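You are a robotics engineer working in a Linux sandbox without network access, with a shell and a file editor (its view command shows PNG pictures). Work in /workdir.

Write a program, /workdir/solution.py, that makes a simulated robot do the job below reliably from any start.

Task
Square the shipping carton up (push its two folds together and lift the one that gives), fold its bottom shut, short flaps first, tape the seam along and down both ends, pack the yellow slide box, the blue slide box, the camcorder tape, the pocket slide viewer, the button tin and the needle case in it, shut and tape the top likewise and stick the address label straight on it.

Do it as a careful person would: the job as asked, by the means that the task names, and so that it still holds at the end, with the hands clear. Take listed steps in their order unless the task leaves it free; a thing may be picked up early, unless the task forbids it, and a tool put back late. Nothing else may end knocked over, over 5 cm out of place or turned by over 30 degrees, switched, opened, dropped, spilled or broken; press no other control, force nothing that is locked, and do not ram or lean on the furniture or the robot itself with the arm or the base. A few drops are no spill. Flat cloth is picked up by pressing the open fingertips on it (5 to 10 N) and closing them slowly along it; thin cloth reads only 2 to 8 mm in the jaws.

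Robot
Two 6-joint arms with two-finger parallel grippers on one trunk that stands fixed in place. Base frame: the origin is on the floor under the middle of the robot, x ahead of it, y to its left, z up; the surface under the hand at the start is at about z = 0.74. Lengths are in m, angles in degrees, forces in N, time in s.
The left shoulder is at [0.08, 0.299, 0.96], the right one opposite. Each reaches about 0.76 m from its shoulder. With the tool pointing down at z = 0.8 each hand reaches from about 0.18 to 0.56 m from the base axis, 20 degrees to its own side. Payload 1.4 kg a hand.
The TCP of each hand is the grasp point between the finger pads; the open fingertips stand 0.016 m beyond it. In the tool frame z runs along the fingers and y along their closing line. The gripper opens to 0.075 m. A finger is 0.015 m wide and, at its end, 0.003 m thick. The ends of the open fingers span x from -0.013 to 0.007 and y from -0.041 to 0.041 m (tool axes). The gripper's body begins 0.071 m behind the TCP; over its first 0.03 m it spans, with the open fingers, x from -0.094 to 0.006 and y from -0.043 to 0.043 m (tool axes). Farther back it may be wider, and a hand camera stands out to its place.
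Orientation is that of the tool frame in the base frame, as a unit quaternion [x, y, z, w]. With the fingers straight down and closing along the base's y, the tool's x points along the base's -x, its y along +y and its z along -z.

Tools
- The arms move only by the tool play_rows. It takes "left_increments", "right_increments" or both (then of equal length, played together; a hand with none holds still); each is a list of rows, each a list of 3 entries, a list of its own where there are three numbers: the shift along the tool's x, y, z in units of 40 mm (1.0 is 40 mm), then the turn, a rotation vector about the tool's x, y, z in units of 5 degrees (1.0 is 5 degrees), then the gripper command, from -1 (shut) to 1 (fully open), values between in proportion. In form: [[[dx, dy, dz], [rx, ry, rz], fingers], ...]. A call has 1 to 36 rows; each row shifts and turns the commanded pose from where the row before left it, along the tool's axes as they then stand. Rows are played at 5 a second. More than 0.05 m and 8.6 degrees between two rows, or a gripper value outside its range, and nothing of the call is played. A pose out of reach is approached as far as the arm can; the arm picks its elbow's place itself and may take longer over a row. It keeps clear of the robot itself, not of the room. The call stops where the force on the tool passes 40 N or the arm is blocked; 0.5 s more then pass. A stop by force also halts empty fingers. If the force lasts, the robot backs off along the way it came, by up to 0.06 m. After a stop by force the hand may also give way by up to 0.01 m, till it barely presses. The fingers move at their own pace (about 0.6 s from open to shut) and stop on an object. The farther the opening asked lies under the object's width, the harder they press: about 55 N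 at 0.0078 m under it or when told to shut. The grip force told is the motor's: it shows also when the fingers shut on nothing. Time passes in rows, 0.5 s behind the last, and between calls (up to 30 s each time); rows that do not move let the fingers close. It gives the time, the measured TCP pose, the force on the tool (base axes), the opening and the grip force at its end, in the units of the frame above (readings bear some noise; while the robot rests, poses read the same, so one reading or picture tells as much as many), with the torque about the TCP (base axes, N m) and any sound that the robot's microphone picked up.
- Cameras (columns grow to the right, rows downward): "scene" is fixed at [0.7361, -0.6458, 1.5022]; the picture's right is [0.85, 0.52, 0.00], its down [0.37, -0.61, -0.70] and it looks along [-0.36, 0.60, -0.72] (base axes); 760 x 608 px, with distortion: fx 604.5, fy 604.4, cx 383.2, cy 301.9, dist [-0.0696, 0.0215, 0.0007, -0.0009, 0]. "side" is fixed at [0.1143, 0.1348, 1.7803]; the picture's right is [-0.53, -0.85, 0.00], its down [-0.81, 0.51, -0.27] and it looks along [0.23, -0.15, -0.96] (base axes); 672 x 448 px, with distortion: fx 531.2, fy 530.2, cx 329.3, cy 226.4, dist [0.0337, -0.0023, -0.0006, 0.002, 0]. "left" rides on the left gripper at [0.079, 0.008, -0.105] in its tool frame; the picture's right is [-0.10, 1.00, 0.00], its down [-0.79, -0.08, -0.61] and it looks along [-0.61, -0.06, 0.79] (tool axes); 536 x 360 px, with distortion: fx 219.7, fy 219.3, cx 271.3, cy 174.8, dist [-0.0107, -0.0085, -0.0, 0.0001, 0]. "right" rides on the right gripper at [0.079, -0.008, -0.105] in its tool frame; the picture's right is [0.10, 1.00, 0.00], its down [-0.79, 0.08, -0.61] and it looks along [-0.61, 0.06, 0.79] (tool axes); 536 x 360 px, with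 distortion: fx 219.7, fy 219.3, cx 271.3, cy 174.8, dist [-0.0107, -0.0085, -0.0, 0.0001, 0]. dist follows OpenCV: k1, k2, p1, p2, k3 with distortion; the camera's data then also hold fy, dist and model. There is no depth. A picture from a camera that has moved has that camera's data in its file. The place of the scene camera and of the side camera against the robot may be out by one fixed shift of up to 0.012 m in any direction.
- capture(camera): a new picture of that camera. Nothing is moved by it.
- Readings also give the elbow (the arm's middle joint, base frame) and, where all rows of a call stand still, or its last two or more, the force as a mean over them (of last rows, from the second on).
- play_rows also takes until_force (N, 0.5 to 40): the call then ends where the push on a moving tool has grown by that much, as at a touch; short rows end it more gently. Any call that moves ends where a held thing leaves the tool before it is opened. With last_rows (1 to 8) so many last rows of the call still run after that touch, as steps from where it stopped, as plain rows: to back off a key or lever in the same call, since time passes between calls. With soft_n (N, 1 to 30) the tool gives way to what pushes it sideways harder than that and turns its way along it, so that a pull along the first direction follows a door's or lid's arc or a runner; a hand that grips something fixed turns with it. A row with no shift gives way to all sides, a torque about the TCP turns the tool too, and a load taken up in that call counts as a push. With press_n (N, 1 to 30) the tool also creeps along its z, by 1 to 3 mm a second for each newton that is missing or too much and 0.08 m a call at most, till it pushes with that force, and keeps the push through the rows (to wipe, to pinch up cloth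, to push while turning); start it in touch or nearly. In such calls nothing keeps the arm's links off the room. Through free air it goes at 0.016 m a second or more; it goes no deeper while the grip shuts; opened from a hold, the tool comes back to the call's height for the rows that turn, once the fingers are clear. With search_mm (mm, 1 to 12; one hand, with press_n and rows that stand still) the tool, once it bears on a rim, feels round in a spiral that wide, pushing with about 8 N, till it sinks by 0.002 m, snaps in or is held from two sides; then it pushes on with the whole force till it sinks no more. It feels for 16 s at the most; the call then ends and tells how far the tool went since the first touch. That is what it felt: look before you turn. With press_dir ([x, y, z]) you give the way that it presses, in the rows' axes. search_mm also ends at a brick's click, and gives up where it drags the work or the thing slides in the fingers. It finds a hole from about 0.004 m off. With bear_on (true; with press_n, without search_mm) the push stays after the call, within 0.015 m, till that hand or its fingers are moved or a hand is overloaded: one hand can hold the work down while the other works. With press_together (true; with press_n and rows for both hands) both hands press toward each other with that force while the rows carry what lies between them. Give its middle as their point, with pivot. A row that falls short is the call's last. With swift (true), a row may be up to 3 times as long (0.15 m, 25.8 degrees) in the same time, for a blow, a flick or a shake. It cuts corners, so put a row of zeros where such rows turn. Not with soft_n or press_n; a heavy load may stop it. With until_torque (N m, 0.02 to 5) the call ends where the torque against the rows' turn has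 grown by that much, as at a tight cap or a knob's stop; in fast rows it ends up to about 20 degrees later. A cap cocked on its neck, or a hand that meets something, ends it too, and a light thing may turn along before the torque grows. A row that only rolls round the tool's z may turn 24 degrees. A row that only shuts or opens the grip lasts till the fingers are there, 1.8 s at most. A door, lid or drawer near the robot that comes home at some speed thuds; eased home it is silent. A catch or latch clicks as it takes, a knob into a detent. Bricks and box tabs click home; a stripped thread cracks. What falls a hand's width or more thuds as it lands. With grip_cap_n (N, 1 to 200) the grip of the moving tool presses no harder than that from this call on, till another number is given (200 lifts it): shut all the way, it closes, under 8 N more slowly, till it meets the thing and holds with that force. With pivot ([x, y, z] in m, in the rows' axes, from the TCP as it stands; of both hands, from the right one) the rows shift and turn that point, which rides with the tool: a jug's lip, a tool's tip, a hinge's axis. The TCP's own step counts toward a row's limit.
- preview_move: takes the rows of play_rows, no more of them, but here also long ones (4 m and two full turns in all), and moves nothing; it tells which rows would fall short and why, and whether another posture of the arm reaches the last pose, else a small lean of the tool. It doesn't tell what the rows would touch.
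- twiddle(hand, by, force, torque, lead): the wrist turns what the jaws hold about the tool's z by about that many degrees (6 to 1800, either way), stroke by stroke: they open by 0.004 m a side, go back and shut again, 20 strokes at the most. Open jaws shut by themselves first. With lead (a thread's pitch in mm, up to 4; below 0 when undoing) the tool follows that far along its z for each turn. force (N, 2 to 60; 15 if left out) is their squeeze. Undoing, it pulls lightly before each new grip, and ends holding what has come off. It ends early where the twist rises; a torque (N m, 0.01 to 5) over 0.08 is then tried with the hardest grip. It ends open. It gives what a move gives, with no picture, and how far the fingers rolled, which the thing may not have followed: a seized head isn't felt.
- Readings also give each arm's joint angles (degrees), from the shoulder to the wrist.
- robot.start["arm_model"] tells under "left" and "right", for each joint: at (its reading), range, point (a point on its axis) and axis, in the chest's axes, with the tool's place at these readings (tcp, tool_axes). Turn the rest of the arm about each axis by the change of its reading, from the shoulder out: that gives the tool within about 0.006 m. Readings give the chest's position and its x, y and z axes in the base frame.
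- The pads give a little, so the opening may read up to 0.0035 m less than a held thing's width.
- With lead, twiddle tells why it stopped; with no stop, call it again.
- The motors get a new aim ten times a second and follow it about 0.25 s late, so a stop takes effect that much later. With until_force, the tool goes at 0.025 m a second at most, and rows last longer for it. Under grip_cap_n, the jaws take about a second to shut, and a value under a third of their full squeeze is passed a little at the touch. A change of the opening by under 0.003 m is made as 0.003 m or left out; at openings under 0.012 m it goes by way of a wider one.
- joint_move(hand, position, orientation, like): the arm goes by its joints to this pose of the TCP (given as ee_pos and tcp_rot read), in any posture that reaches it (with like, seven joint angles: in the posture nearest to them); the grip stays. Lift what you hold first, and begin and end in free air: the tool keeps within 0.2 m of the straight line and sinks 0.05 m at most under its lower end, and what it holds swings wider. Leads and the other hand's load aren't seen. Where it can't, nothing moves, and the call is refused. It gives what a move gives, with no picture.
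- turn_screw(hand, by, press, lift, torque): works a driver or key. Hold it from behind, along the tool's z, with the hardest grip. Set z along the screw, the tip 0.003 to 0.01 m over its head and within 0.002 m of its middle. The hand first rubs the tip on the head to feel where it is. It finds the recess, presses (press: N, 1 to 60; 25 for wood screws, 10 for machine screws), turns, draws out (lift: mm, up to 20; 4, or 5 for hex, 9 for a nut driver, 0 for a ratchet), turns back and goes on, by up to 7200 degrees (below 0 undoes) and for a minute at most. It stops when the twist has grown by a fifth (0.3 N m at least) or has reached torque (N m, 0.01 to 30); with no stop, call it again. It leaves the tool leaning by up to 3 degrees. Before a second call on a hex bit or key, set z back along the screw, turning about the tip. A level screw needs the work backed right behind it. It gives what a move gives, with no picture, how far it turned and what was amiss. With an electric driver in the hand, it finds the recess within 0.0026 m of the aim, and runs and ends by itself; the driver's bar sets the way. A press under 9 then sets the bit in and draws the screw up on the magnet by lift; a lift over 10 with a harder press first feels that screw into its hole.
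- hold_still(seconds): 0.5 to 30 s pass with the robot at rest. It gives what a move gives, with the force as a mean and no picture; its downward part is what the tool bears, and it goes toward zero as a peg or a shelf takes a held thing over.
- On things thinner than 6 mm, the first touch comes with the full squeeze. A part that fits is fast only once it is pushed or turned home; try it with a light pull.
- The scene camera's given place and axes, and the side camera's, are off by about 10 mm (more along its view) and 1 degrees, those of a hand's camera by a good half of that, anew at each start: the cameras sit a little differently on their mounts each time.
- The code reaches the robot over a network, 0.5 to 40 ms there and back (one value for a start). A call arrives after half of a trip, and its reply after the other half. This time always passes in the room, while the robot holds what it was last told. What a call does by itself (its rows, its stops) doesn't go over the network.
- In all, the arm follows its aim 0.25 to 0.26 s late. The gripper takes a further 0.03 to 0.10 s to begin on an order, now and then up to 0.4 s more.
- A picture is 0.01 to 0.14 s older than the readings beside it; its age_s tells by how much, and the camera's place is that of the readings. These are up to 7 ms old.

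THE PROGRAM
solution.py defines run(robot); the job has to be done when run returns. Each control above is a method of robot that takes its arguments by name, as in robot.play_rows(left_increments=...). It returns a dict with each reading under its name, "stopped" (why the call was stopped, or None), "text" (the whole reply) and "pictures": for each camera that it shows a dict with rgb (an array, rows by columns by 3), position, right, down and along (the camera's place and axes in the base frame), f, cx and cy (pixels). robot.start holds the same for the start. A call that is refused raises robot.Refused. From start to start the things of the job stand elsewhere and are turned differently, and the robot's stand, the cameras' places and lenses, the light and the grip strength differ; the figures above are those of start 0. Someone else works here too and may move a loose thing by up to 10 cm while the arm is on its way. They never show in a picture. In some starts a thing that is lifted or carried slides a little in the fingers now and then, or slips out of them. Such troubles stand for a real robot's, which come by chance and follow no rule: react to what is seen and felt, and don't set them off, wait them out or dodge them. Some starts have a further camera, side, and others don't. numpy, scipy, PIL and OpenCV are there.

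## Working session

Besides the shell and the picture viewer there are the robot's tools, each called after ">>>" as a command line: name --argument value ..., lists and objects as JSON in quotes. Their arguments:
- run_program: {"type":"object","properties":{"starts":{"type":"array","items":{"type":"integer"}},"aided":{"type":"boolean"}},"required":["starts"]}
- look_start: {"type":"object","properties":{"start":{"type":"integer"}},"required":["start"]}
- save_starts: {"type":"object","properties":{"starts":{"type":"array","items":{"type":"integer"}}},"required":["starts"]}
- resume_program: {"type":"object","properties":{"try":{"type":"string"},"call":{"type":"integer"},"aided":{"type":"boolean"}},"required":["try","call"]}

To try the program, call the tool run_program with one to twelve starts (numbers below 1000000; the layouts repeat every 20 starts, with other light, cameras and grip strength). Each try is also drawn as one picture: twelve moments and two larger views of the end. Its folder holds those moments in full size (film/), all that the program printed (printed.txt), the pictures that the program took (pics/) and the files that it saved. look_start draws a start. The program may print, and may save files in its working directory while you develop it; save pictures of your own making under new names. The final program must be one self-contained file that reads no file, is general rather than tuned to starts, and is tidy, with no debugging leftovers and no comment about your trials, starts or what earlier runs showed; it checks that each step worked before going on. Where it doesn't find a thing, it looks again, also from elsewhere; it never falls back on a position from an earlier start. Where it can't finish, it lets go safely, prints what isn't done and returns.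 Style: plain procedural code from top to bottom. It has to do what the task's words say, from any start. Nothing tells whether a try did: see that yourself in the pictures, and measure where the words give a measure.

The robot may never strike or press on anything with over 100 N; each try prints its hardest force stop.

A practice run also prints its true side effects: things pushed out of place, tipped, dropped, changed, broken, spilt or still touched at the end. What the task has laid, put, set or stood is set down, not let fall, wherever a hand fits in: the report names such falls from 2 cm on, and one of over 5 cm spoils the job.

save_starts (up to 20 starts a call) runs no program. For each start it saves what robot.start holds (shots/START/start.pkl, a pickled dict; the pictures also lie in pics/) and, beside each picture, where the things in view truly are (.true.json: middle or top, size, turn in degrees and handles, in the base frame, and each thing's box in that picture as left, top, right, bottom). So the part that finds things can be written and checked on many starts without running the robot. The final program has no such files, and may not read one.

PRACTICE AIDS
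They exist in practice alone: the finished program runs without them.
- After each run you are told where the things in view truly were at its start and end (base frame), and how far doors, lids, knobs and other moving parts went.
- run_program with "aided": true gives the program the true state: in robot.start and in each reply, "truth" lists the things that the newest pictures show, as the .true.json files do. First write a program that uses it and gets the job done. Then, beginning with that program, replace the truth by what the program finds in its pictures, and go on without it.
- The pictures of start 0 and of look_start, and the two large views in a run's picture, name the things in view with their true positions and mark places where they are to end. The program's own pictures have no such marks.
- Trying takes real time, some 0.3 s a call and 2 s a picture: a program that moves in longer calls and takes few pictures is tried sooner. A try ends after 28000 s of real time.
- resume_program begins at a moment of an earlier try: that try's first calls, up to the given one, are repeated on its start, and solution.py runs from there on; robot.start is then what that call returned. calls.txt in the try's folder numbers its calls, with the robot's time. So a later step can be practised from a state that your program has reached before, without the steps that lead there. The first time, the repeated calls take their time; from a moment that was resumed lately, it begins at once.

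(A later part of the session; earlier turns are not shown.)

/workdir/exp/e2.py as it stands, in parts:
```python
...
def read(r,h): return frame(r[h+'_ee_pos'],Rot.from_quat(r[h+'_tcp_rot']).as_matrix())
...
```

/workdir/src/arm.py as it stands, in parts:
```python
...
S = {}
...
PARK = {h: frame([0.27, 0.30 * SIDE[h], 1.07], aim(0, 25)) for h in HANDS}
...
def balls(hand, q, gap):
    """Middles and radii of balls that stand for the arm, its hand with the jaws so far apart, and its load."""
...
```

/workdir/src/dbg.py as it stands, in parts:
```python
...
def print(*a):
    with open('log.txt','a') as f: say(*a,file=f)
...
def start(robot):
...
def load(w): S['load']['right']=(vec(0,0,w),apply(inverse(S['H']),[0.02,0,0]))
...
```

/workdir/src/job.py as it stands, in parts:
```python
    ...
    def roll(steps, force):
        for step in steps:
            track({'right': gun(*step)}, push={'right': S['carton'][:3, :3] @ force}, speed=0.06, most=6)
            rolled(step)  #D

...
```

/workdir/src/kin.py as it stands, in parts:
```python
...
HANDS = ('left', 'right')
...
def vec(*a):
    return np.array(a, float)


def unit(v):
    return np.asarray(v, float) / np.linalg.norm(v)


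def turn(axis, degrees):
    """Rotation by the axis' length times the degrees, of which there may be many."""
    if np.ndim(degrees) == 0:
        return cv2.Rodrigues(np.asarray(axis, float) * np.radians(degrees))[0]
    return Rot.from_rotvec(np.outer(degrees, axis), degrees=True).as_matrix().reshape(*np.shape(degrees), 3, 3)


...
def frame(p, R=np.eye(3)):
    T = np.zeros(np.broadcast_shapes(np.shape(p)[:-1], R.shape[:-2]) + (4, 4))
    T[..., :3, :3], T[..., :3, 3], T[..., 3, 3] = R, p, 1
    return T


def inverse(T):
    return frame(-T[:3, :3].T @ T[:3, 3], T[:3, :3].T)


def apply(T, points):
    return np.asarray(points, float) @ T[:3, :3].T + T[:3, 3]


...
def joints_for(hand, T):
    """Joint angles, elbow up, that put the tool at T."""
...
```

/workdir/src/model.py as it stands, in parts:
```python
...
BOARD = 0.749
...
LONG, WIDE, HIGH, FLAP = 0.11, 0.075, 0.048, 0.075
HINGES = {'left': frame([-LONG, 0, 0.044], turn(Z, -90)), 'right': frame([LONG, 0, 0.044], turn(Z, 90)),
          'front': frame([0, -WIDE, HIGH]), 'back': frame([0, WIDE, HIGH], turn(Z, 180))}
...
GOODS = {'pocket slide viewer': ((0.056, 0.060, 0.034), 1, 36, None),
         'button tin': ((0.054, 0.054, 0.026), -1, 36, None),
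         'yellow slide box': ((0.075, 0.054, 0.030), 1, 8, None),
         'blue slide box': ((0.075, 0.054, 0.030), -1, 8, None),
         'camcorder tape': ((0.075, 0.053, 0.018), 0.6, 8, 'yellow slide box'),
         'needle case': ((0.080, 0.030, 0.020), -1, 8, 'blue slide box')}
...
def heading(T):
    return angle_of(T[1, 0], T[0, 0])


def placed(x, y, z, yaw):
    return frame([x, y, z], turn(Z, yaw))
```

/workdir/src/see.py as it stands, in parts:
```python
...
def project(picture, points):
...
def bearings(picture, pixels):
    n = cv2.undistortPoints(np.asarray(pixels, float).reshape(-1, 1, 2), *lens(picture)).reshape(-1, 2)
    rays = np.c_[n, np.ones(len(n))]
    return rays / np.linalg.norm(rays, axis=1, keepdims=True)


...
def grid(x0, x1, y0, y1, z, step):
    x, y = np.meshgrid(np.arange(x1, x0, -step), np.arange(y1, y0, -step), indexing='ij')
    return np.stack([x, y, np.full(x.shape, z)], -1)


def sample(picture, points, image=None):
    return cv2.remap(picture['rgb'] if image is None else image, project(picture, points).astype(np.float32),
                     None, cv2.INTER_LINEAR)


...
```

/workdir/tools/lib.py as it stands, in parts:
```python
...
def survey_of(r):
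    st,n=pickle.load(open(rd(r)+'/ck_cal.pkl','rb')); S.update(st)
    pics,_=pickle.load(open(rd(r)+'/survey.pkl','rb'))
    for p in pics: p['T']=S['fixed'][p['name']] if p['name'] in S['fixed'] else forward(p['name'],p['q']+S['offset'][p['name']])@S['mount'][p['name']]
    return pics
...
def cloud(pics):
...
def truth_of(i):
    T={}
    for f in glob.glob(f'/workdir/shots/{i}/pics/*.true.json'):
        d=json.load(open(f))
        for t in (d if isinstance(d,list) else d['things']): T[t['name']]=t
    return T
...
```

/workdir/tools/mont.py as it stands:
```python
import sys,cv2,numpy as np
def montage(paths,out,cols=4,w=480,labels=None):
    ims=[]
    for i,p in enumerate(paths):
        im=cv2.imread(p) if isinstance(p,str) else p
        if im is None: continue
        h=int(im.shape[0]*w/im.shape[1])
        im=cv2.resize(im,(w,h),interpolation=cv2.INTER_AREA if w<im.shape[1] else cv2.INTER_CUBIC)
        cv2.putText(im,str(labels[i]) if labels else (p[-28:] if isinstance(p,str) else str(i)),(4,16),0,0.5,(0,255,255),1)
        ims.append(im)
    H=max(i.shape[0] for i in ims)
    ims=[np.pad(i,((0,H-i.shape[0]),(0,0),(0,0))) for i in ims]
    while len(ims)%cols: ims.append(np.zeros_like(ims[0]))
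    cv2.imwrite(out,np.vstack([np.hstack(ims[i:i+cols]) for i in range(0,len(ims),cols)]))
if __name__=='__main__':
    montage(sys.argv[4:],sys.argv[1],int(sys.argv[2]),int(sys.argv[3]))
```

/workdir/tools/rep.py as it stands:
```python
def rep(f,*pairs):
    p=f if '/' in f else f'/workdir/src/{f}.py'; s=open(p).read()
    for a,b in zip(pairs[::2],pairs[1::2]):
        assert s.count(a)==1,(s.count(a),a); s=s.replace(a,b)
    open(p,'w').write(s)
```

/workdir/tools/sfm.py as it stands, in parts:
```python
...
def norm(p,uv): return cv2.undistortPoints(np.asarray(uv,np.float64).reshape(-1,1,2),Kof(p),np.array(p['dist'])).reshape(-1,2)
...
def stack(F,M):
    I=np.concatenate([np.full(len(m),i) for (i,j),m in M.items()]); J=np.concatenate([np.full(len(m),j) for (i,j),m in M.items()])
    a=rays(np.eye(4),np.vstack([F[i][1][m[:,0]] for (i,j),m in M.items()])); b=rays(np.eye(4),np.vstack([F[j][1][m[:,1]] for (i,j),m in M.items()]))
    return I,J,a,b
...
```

View /workdir/v/m.png

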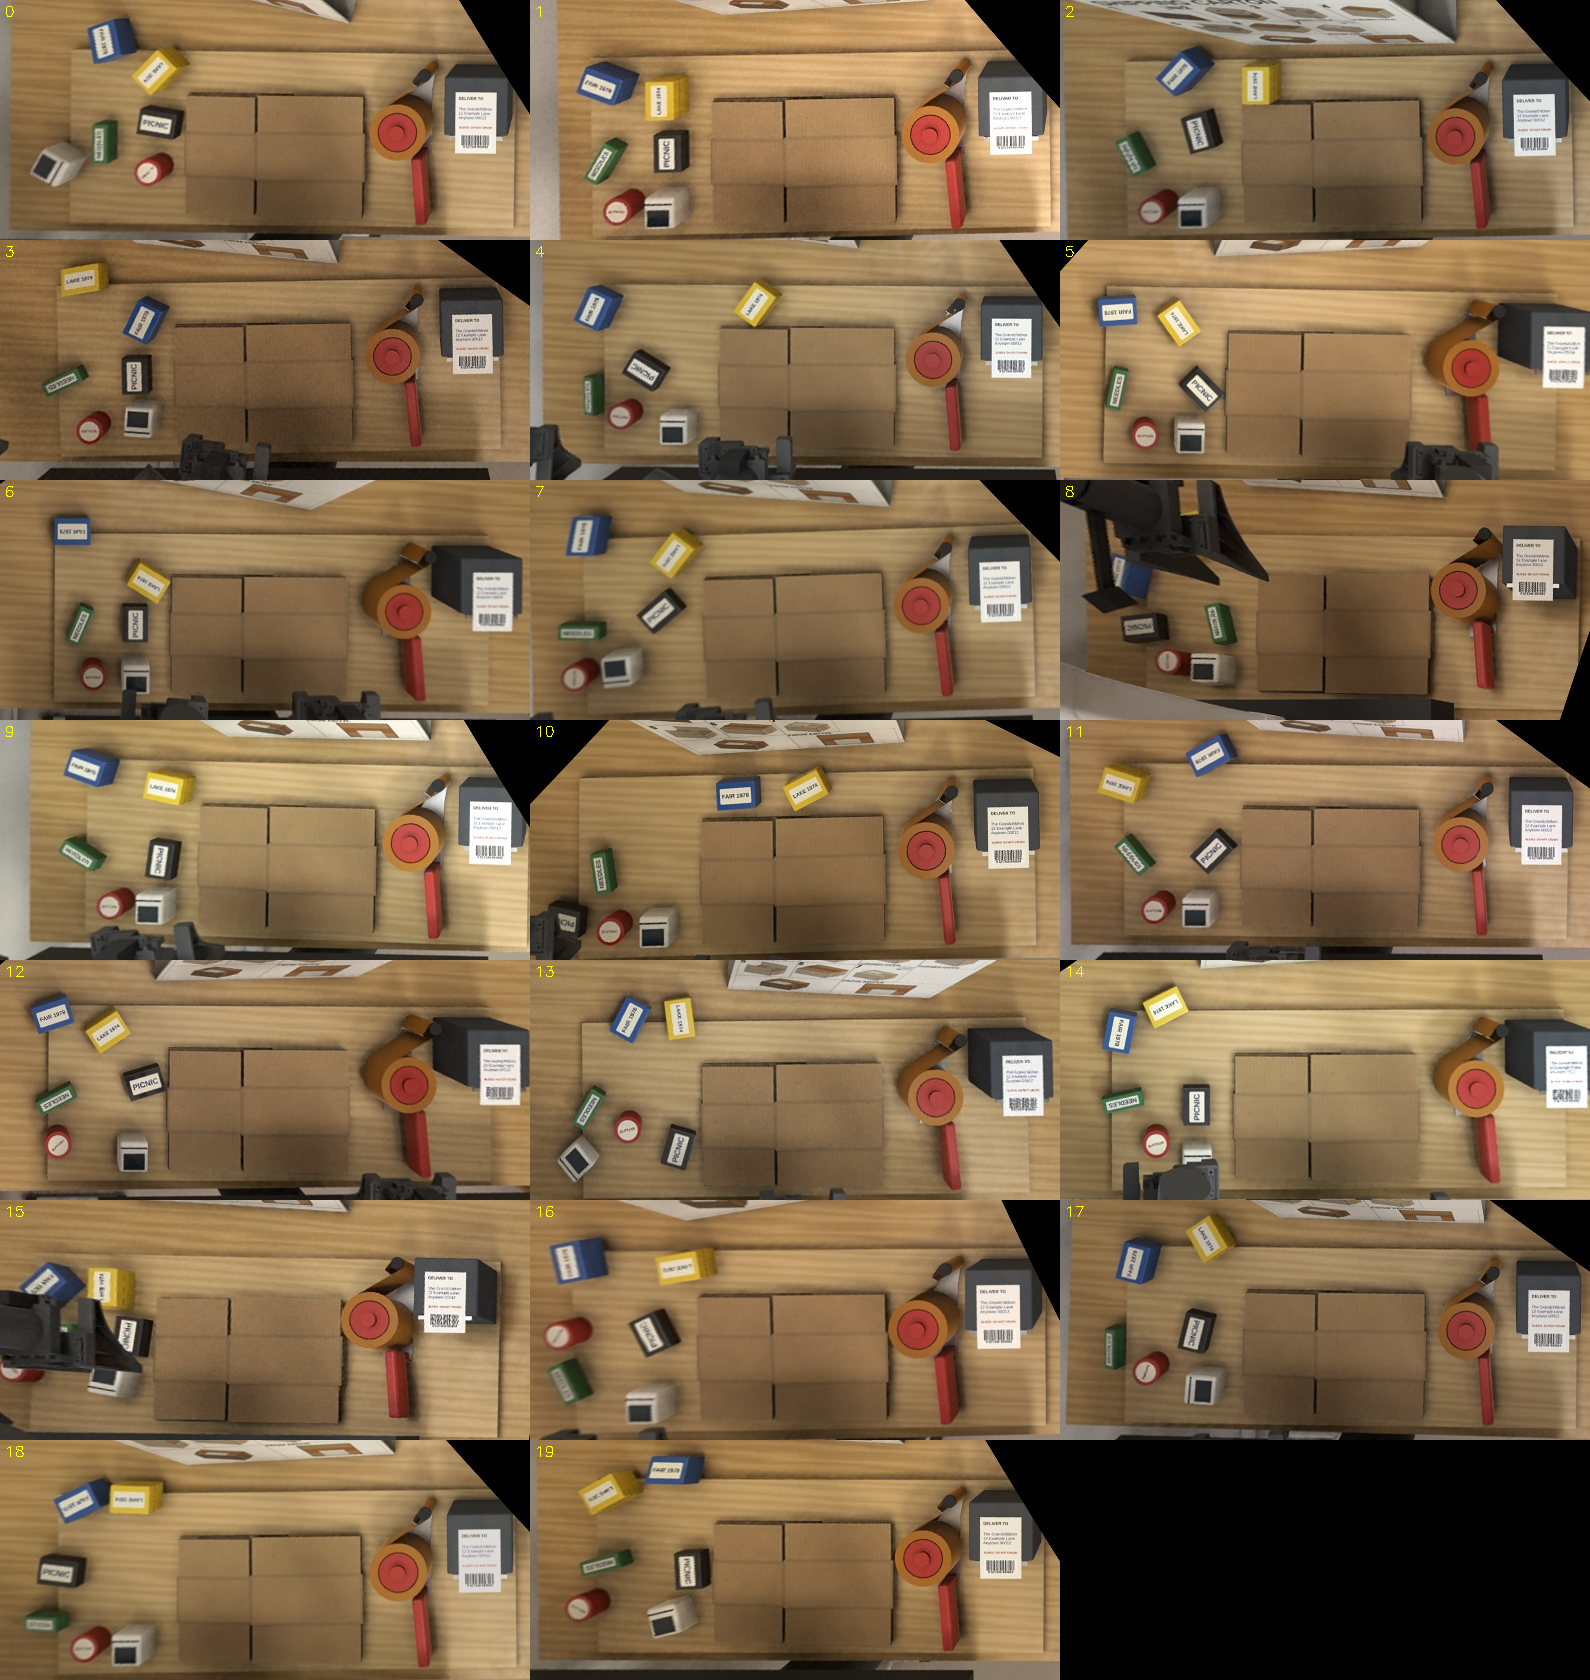

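```bash
cd /workdir && cat > src/find.py <<'EOF'


# ---------------------------------------------------------------- fitting shapes to pictures

def clear_of(picture, spheres):
    """Mask of the pixels that the balls leave free."""
    rows, columns = picture['rgb'].shape[:2]
    pixels = np.stack(np.meshgrid(np.arange(2, columns, 4), np.arange(2, rows, 4)), -1)
    rays = bearings(picture, pixels) @ picture['T'][:3, :3].T
    free = np.ones(len(rays), bool)
    for middles, radii in spheres:
        to = middles - picture['T'][:3, 3]
        beyond = (to * to).sum(1) - radii ** 2
        free &= (rays @ to[beyond > 0].T < np.sqrt(beyond[beyond > 0])).all(1)
    free = cv2.erode(free.reshape(pixels.shape[:2]).astype(np.uint8), np.ones((3, 3), np.uint8))
    return cv2.resize(free, (columns, rows), interpolation=cv2.INTER_NEAREST)


def tones(rgb):
    """Lightness and two hues, in which shade and colour cast are mere shifts."""
    return np.log(np.asarray(rgb, np.float32) + 20) @ np.float32([[0.33, 1.5, 0], [0.34, -1.5, 1.5], [0.33, 0, -1.5]])


def hidden(faces, eye, points):
    behind, rays = np.zeros(len(points), bool), points - eye
    for face in faces:
        sides = np.roll(face, -1, 0) - face
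        normal = unit(np.cross(sides[0], sides[1]))
        share = (face[0] - eye) @ normal / (rays @ normal + 1e-12)
        inward = np.cross(normal, sides) / np.linalg.norm(sides, axis=1, keepdims=True)
        within = (eye + share[:, None] * rays) @ inward.T - (face * inward).sum(1)
        behind |= (within > 0).all(1) & (share > 0) & ((1 - share) * np.linalg.norm(rays, axis=1) > 0.004)
    return behind


def ticks(faces):
    """Matrices that make of the faces' corners the two ends of short pieces of their sides."""
    sizes = [len(face) for face in faces]
    corners, first = np.vstack(faces), np.eye(sum(sizes))
    second = first[np.concatenate([np.roll(np.arange(end - n, end), -1) for n, end in zip(sizes, np.cumsum(sizes))])]
    lines = [np.linspace(a, b, int(np.linalg.norm((b - a) @ corners) / 0.018) + 2) for a, b in zip(first, second)]
    return np.vstack([line[:-1] for line in lines]), np.vstack([line[1:] for line in lines])


def edges_beside(picture, a, b, reach):
    """How well the picture shows an edge at 61 steps across each piece from a to b, and the steps in pixels."""
    u, v = project(picture, a), project(picture, b)
    scale = picture['f'] / apply(inverse(picture['T']), a)[:, 2:]
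    step = (v - u)[:, ::-1] * [1, -1] / np.linalg.norm(v - u, axis=1, keepdims=True) * scale * reach / 30
    pixels = np.linspace(u, v, 8, axis=1)[:, 1:-1, None] + np.arange(-32, 33)[:, None] * step[:, None, None]
    image = cv2.GaussianBlur(picture['tones'], (0, 0), 0.7)
    across = cv2.remap(image, pixels.reshape(-1, 65, 2).astype(np.float32), None, cv2.INTER_CUBIC,
                       borderMode=cv2.BORDER_REPLICATE).reshape(-1, 6, 65, 3).mean(1)
    slope = np.linalg.norm(across[:, 2:] - across[:, :-2], axis=2) / (2 * scale * reach / 30)
    crest = (slope[:, 1:-1] > slope[:, 2:]) & (slope[:, 1:-1] >= slope[:, :-2])
    return crest * (slope ** 2 / (slope ** 2 + 0.04 ** 2))[:, 1:-1], step


def fit(shape, spread, pictures, reaches=(0.03, 0.012, 0.006)):
    """The changes, of about the given spread, by which the shape's faces lie best on the pictures' edges."""
    spread, x, chance = np.array(spread, float), np.zeros(len(spread)), np.random.default_rng(0)
    first, second = ticks(shape(x))
    for reach in reaches:
        faces = shape(x * spread)
        a, b = first @ np.vstack(faces), second @ np.vstack(faces)
        middles = (a + b) / 2
        moved = np.array([(first + second) / 2 @ np.vstack(shape((x + 0.01 * e) * spread)) for e in np.eye(len(x))])
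        tables, slopes, weights = [], [], []
        for p in pictures:
            seen = np.all([sample(p, end[None], p['clear'])[0] for end in (a, b)], 0)
            seen &= ~hidden(faces, p['T'][:3, 3], middles) & (np.linalg.norm(project(p, a) - project(p, b), axis=1) > 2)
            if seen.any():
                table, step = edges_beside(p, a[seen], b[seen], reach)
                shifts = project(p, moved[:, seen]) - project(p, middles[seen])
                tables.append(table)
                slopes.append(100 * (shifts * step).sum(2) / (step * step).sum(1))
                weights.append(np.minimum(1, 0.25 / np.linalg.norm(middles[seen] - p['T'][:3, 3], axis=1)))
        if not tables:
            return x * spread, 0.0
        table, slopes, weights = np.vstack(tables), np.hstack(slopes), np.concatenate(weights)
        near = np.exp(-0.5 * ((np.arange(-40, 41)[:, None] - np.arange(-30, 31)) / (2 + 0.018 / reach)) ** 2)
        table = (table[:, None] * near).max(2) * weights[:, None] / (weights.sum() + 3)
        best = x[None]
        for size in np.geomspace(1.3, 0.08, 12) * reach / reaches[0]:
            steps = chance.normal(0, size, (500, len(x))) * (chance.random((500, len(x))) < 0.5)
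            tried = np.vstack([best, best[chance.integers(len(best), size=500)] + steps])
            support = table[np.arange(len(table)), np.clip(tried @ slopes + 40.5, 0, 80).astype(int)].sum(1)
            order = np.argsort(0.002 * (tried ** 2).sum(1) - support)[:25]
            best = tried[order]
        x = best[0]
    return x * spread, support[order[0]]


def rectangle(x0, x1, y0, y1, z):
    return np.array([[x0, y0, z], [x1, y0, z], [x1, y1, z], [x0, y1, z]])


def carton_faces(skew, upper, lower):
    """Walls and flaps of the carton, whose short walls are off square by the skew; the folds go as in HINGES."""
    half, faces = turn(Z, skew) @ (WIDE * Y), []
    walls = ((-LONG * X, skew - 90, WIDE, 0.044), (LONG * X, skew + 90, WIDE, 0.044),
             (-half, 0, LONG, HIGH), (half, 180, LONG, HIGH))
    for (middle, yaw, w, h), *folds in zip(walls, upper, lower):
        wall = frame(middle, turn(Z, yaw) @ turn(X, 90))
        faces.append(apply(wall, rectangle(-w, w, -h, h, 0.002)))
        for way, fold in zip((1, -1), folds):
            hinge = wall @ frame([0, way * h, 0], turn(X, -way * fold))
            faces.append(apply(hinge, rectangle(0.002 - w, w - 0.002, 0, way * FLAP, 0.002)))
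    return faces


def nudged(T, by):
    """The frame shifted by three lengths and turned about the vertical."""
    return frame(T[:3, 3] + by[:3], turn(Z, by[3]) @ T[:3, :3])


def fit_rigid(faces, T, spread, pictures, **options):
    by, support = fit(lambda by: [apply(nudged(T, by), face) for face in faces], spread, pictures, **options)
    return nudged(T, by), support


def flat_faces():
    """The upper side of the flat carton, in a frame on the floor under the middle of its lower long wall."""
    faces = [rectangle(*x, *y, 0) for h, y in ((0.044, (-0.038, 0.108)), (HIGH, (-0.258, -0.042)))
             for x in ((h, h + FLAP), (-h - FLAP, -h))] + [rectangle(-0.046, 0.046, -0.26, 0.11, 0)]
    return [face + np.outer(BOARD + np.interp(face[:, 1], [-0.04, 0.11], [0.012, 0.007]), Z) for face in faces]
EOF
cat >> tools/lib.py <<'EOF'
def ready(p,P=None,w=None):
    p['tones']=tones(p['rgb'])
    if P is None: P={h:(p['T']@inverse(S['mount'][h]) if p['name']==h else PARK[h]) for h in HANDS}
    p['clear']=clear_of(p,[balls(h,joints_for(h,P[h]),0.075 if w is None else w[h+'_width']) for h in HANDS]); return p
def drawn(p,faces,w=520,zoom=True):
    f,s=ticks(faces); V=np.vstack(faces); a,b=f@V,s@V; m=(a+b)/2
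    seen=(sample(p,m[None],p['clear'])[0]>0)&~hidden(faces,p['T'][:3,3],m)
    u=project(p,m); H,W=p['rgb'].shape[:2]; ok=(u>0).all(1)&(u<[W,H]).all(1)
    lo,hi=(u[ok].min(0)-15,u[ok].max(0)+15) if ok.any() and zoom else (np.zeros(2),vec(W,H))
    k=min(w/(hi-lo)[0],w*.75/(hi-lo)[1])*(-1 if p['name'] in HANDS else 1); c=(lo+hi)/2
    im=cv2.warpAffine(p['rgb'][...,::-1],np.array([[k,0,w/2-k*c[0]],[0,k,w*3/8-k*c[1]]]),(w,w*3//4),flags=cv2.INTER_CUBIC)
    for q in u[seen]: cv2.circle(im,tuple(np.round((q-c)*k+[w/2,w*3/8]).astype(int).tolist()),1,(255,255,0),-1)
    return im
EOF
cat > /tmp/v.py <<'EOF'
exec(open('/workdir/tools/lib.py').read())
import time
for r in (9,8,1,14):
    pics=[ready(p) for p in survey_of(f'059_start{r}')]; c=truth_of(r)['shipping carton']; F=placed(*c['centre'][:2],0,c['yaw']+90)
    for n in ('left','right','scene','side'):
        t=time.time(); T,s=fit_rigid(flat_faces(),F,(0.015,0.015,0.005 if n in HANDS else 1e-5,2),[p for p in pics if p['name']==n])
        print(r,n,((T-F)[:3,3]*1000).round(1),round(heading(T)-heading(F),1),round(s,2),round(time.time()-t,1))
        if r==9 and n=='left': ims=[drawn(p,[apply(T,f) for f in flat_faces()]) for p in pics[:2]+pics[5:7]+[pics[12],pics[24]]]
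montage(ims,'/workdir/v/m.png',3,520,['']*6)
EOF
python3 /tmp/v.py
```

```text
9 left [-0.4  5.7  0.7] 1.3 0.21 0.8
9 right [-0.8  2.2  3.5] 1.3 0.22 0.6
9 scene [-1.3  3.7 -0. ] 1.5 0.3 0.1
9 side [ 2.3  5.5 -0. ] 0.7 0.23 0.1
8 left [-4.7  1.3 -1.3] 0.3 0.32 0.7
8 right [-4.4  2.1 -0. ] 0.6 0.31 0.8
8 scene [-5.  3.  0.] 0.4 0.43 0.1
8 side [-5.6  2.1  0. ] 0.6 0.37 0.1
1 left [-4.9  4.5  0.2] 0.6 0.29 0.8
1 right [-4.3  3.1  0.7] 0.7 0.32 0.7
1 scene [-5.2  3.8 -0. ] 0.3 0.44 0.1
1 side [-5.1  4.6 -0. ] 0.3 0.35 0.1
14 left [-1.2  4.3 -1.7] 0.2 0.32 1.0
14 right [-1.3  2.8 -0.2] 1.2 0.3 0.8
14 scene [ 0.1  4.5 -0. ] 1.1 0.39 0.1
14 side [1.6 2.2 0. ] 0.8 0.46 0.1
```

View /workdir/v/m.png

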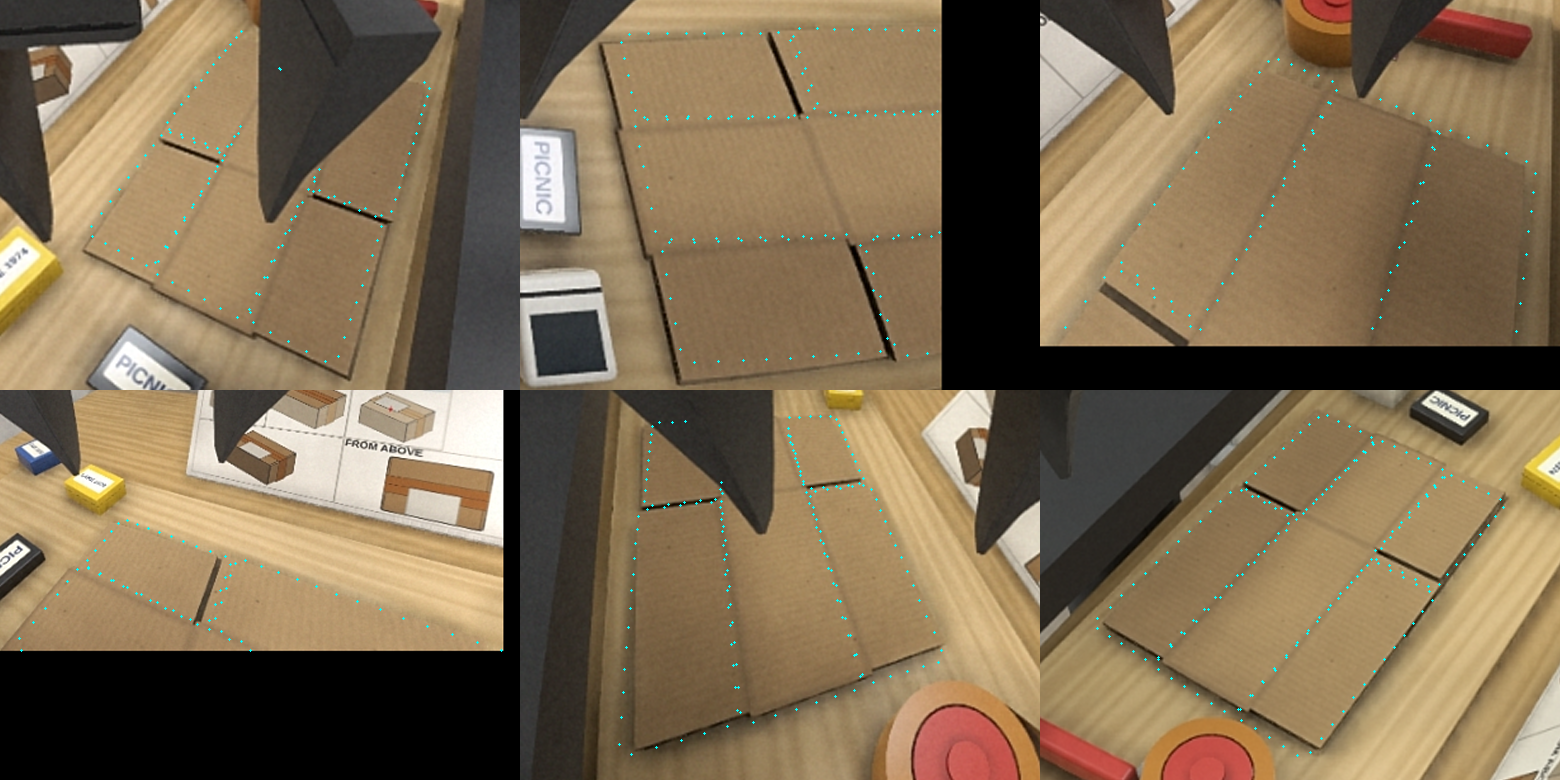

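```bash
cd /workdir && python3 - <<'EOF'
import sys; sys.path.insert(0,'/workdir/tools')
from rep import rep
rep('find',"np.clip(tried @ slopes + 40.5","np.clip((tried - x) @ slopes + 40.5")
EOF
python3 /tmp/v.py
```

```text
9 left [-5.1 15.8  0.8] 3.9 0.37 0.7
9 right [-2.5 14.1 -2.5] 3.8 0.36 0.5
9 scene [-4.9 15.1  0. ] 3.3 0.47 0.1
9 side [-4.3 16.8  0. ] 3.8 0.41 0.1
8 left [-9.   6.5  4.2] 0.3 0.35 0.5
8 right [-6.6  2.   0.4] 0.9 0.33 0.5
8 scene [-5.4  2.3  0. ] 0.3 0.44 0.1
8 side [-6.4  1.8  0. ] 0.8 0.43 0.1
1 left [-8.2  7.7  2.1] 2.4 0.35 0.7
1 right [-7.1  6.4  0.4] 1.3 0.39 0.6
1 scene [-5.4  6.2 -0. ] 1.2 0.48 0.1
1 side [-8.7  8.5  0. ] 1.5 0.41 0.1
14 left [-2.6  9.1  1. ] 0.6 0.35 0.7
14 right [-1.8  3.5 -0.5] 1.6 0.31 0.6
14 scene [-0.   5.5  0. ] 1.5 0.45 0.1
14 side [-1.3  2.6 -0. ] 1.6 0.44 0.1
```

View /workdir/v/m.png

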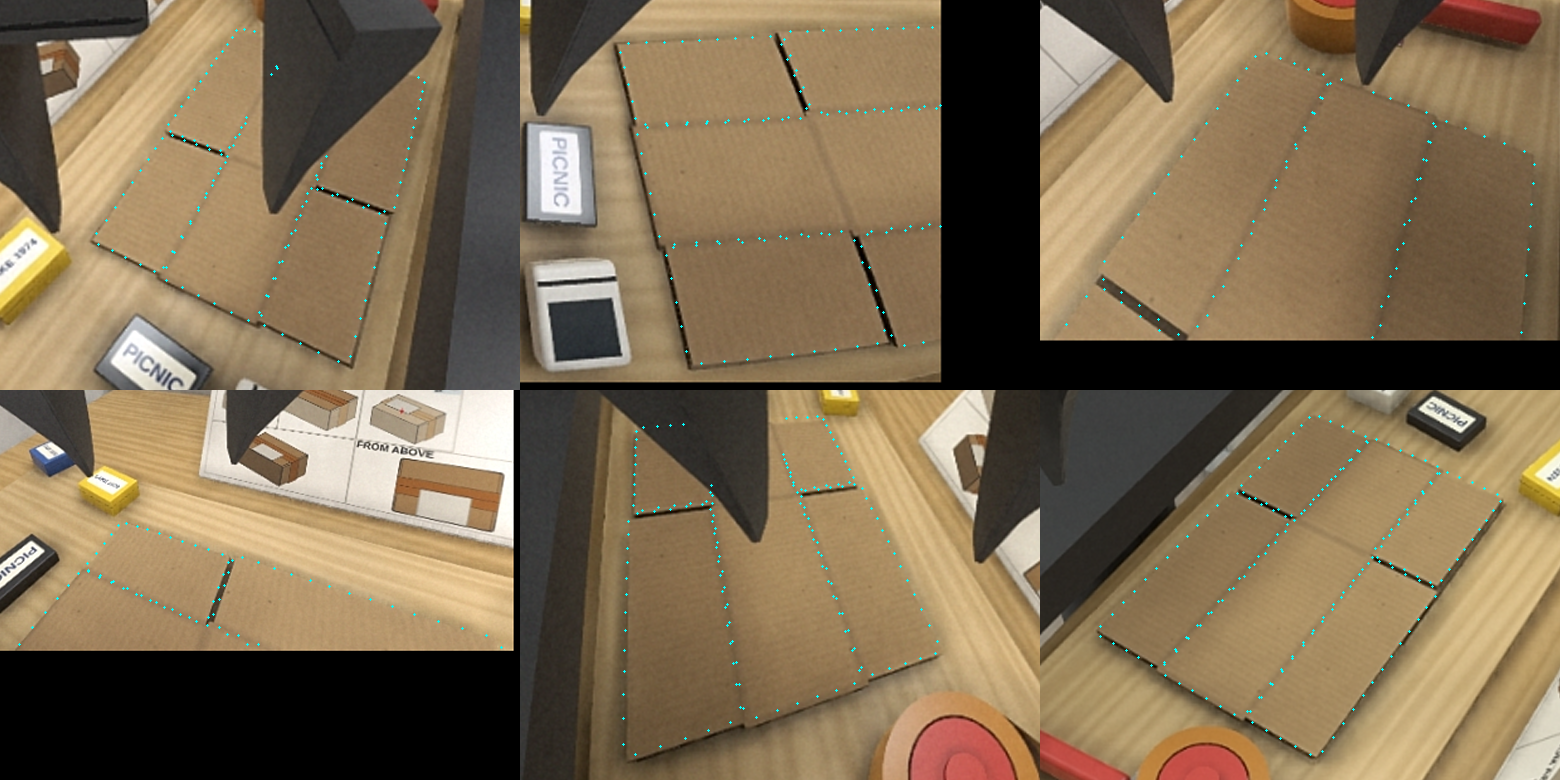

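```bash
cd /workdir && cat > /tmp/v2.py <<'EOF'
exec(open('/workdir/tools/lib.py').read())
for i in (9,8,1,14,3,5):
    st=pickle.load(open(f'/workdir/shots/{i}/start.pkl','rb')); print(i,st['chest position'],st['chest axes'][0])
for r in (9,8,1,14):
    pics=survey_of(f'059_start{r}'); print(S['reply']['chest position'],S['reply']['chest axes'][0]); c=cloud(pics); T=truth_of(r)
    A,B=[],[]
    for n in list(GOODS)+['address label']:
        t=T[n]; top=np.r_[t['centre'][:2],t['foot_top_z'][1]]
        k=(np.linalg.norm(c[:,:2]-top[:2],axis=1)<0.035)&(abs(c[:,2]-top[2])<0.012)
        if k.sum()>5 and t['tilt']==0: print('   ',n,k.sum(),((np.median(c[k,:3],0)-top)*1000).round(1),top)
EOF
python3 /tmp/v2.py
```

```text
9 [-0.0001, 0.0001, 0.9601] [1.0, -0.0004, 0.0]
8 [-0.0001, 0.0001, 0.9599] [1.0, -0.0004, 0.0]
1 [0.0003, -0.0, 0.96] [1.0, -0.0004, 0.0]
14 [0.0001, 0.0001, 0.96] [1.0, 0.0, 0.0]
3 [0.0, -0.0001, 0.96] [1.0, -0.0004, 0.0]
5 [0.0, -0.0, 0.9599] [1.0, -0.0004, 0.0]
[-0.0001, 0.0001, 0.9601] [1.0, 0.0, 0.0]
    pocket slide viewer 69 [-3.3 -5.1 -0.9] [0.232 0.246 0.783]
    button tin 28 [-22.4  22.5   0.9] [0.234 0.334 0.775]
    yellow slide box 84 [-15.6  12.8  -2.6] [0.472 0.221 0.779]
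    blue slide box 15 [-29.2   6.3  -2.6] [0.51  0.383 0.779]
    camcorder tape 169 [-2.6 14.6 -0.9] [0.323 0.24  0.767]
    needle case 43 [-29.    9.7   0.1] [0.332 0.409 0.769]
    address label 7 [ 0.1  4.3 -4.6] [ 0.408 -0.441  0.825]
[-0.0001, 0.0001, 0.9599] [1.0, 0.0, 0.0]
    pocket slide viewer 78 [-1.7 18.   0.6] [0.238 0.084 0.783]
    button tin 96 [-19.1   1.4   0.7] [0.254 0.169 0.775]
    yellow slide box 318 [-7.5  2.8 -2.9] [0.517 0.117 0.779]
    camcorder tape 399 [-14.   -3.8   0. ] [0.327 0.241 0.767]
    needle case 352 [-3.7  5.4  0.1] [0.334 0.078 0.769]
    address label 47 [20.2  3.9 -0.7] [ 0.409 -0.604  0.825]
[0.0003, -0.0, 0.96] [1.0, 0.0, 0.0]
    pocket slide viewer 100 [ -7.3 -12.3   0.7] [0.225 0.301 0.783]
    button tin 28 [-15.6  -5.1   1.2] [0.225 0.389 0.775]
    yellow slide box 209 [-4.2 10.7 -1.9] [0.44  0.301 0.779]
    blue slide box 81 [-17.5   7.6  -2. ] [0.47  0.415 0.779]
    camcorder tape 334 [-11.7   8.   -0.3] [0.33  0.301 0.767]
    needle case 70 [-6.3  1.8 -0.1] [0.314 0.428 0.769]
    address label 91 [ 0.5  9.3 -1.3] [ 0.411 -0.384  0.825]
[0.0001, 0.0001, 0.96] [1.0, 0.0, 0.0]
    pocket slide viewer 42 [  4.  -12.1  -0.6] [0.231 0.227 0.783]
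    button tin 37 [-6.2 -1.4  0.9] [0.268 0.307 0.775]
    blue slide box 64 [-0.3  9.9 -2.7] [0.485 0.381 0.779]
    camcorder tape 169 [-11.8   7.   -0.5] [0.336 0.228 0.767]
    needle case 136 [-9.7 12.7 -0.3] [0.345 0.374 0.769]
    address label 58 [-9.2 -4.2 -0.2] [ 0.421 -0.457  0.825]
```

```bash
cd /workdir
cat > /tmp/v2.py <<'EOF'
exec(open('/workdir/tools/lib.py').read())
r=1
pics=[ready(p) for p in survey_of(f'059_start{r}')]; T=truth_of(r); c=T['shipping carton']; F=placed(*c['centre'][:2],0,c['yaw']+90)
F2,_=fit_rigid(flat_faces(),F,(0.015,0.015,1e-5,2),pics); W=F2@inverse(F)
def fused(A,x0,x1,y0,y1,z,step):
    g=apply(A,grid(x0,x1,y0,y1,z,step)); acc=0;n=1e-9
    for p in pics:
        d=p['T'][:3,3]-g; w=sample(p,g,p['clear'])*(d[...,2]/np.linalg.norm(d,axis=2))**8*(p['f']/np.linalg.norm(d,axis=2)/1000)**4
        acc=acc+sample(p,g)*w[...,None]; n=n+w
    im=(acc/n[...,None]).astype(np.uint8)[...,::-1].copy(); tick=0.01 if step<0.0004 else 0.02
    for x in np.arange(np.ceil(x0/tick)*tick,x1,tick):
        cv2.putText(im,'%d'%round(x*1000),(0,int((x1-x)/step)+4),0,0.4,(255,0,0),1)
        for y in np.arange(np.ceil(y0/tick)*tick,y1,tick): cv2.circle(im,(int(round((y1-y)/step)),int(round((x1-x)/step))),1,(255,255,0),-1)
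    for y in np.arange(np.ceil(y0/tick)*tick,y1,tick): cv2.putText(im,'%d'%round(y*1000),(int((y1-y)/step)-12,10),0,0.4,(255,0,0),1)
    return im
ims=[]
for n,(size,*_) in GOODS.items():
    t=T[n]; A=W@placed(*t['centre'],t['yaw']); a,b,h=np.array(size)/2
    if n!='button tin': A,s=fit_rigid([rectangle(-a,a,-b,b,h)],A,(0.003,0.003,0.002,2),pics,reaches=(0.01,0.006)); print(n,s,t['yaw'],A[2,3])
    ims.append(fused(A,-.05,.05,-.05,.05,h,0.00025)[:400,:400])
G=F2@placed(0.041,-0.357,0.778,5)
g=fused(G,-.17,.17,-.08,.08,0.025,0.000425)[:800]
t=T['address label']; l=fused(W@placed(*t['centre'],t['yaw']+90),-.17,.17,-.08,.08,-0.001,0.000425)[:800]
cv2.imwrite('/workdir/v/m.png',np.hstack([np.vstack([np.hstack(ims[:3]),np.hstack(ims[3:])]),g,l]))
EOF
python3 /tmp/v2.py
```

```text
pocket slide viewer 0.8175915281935784 -90.0 0.7644159476175704
yellow slide box 0.8887133008414655 0.0 0.761242523419458
blue slide box 0.860567545861521 -111.0 0.7614046849797533
camcorder tape 0.822421991570851 0.0 0.7563206111343734
needle case 0.8264721103621502 -31.0 0.7562955473864337
```

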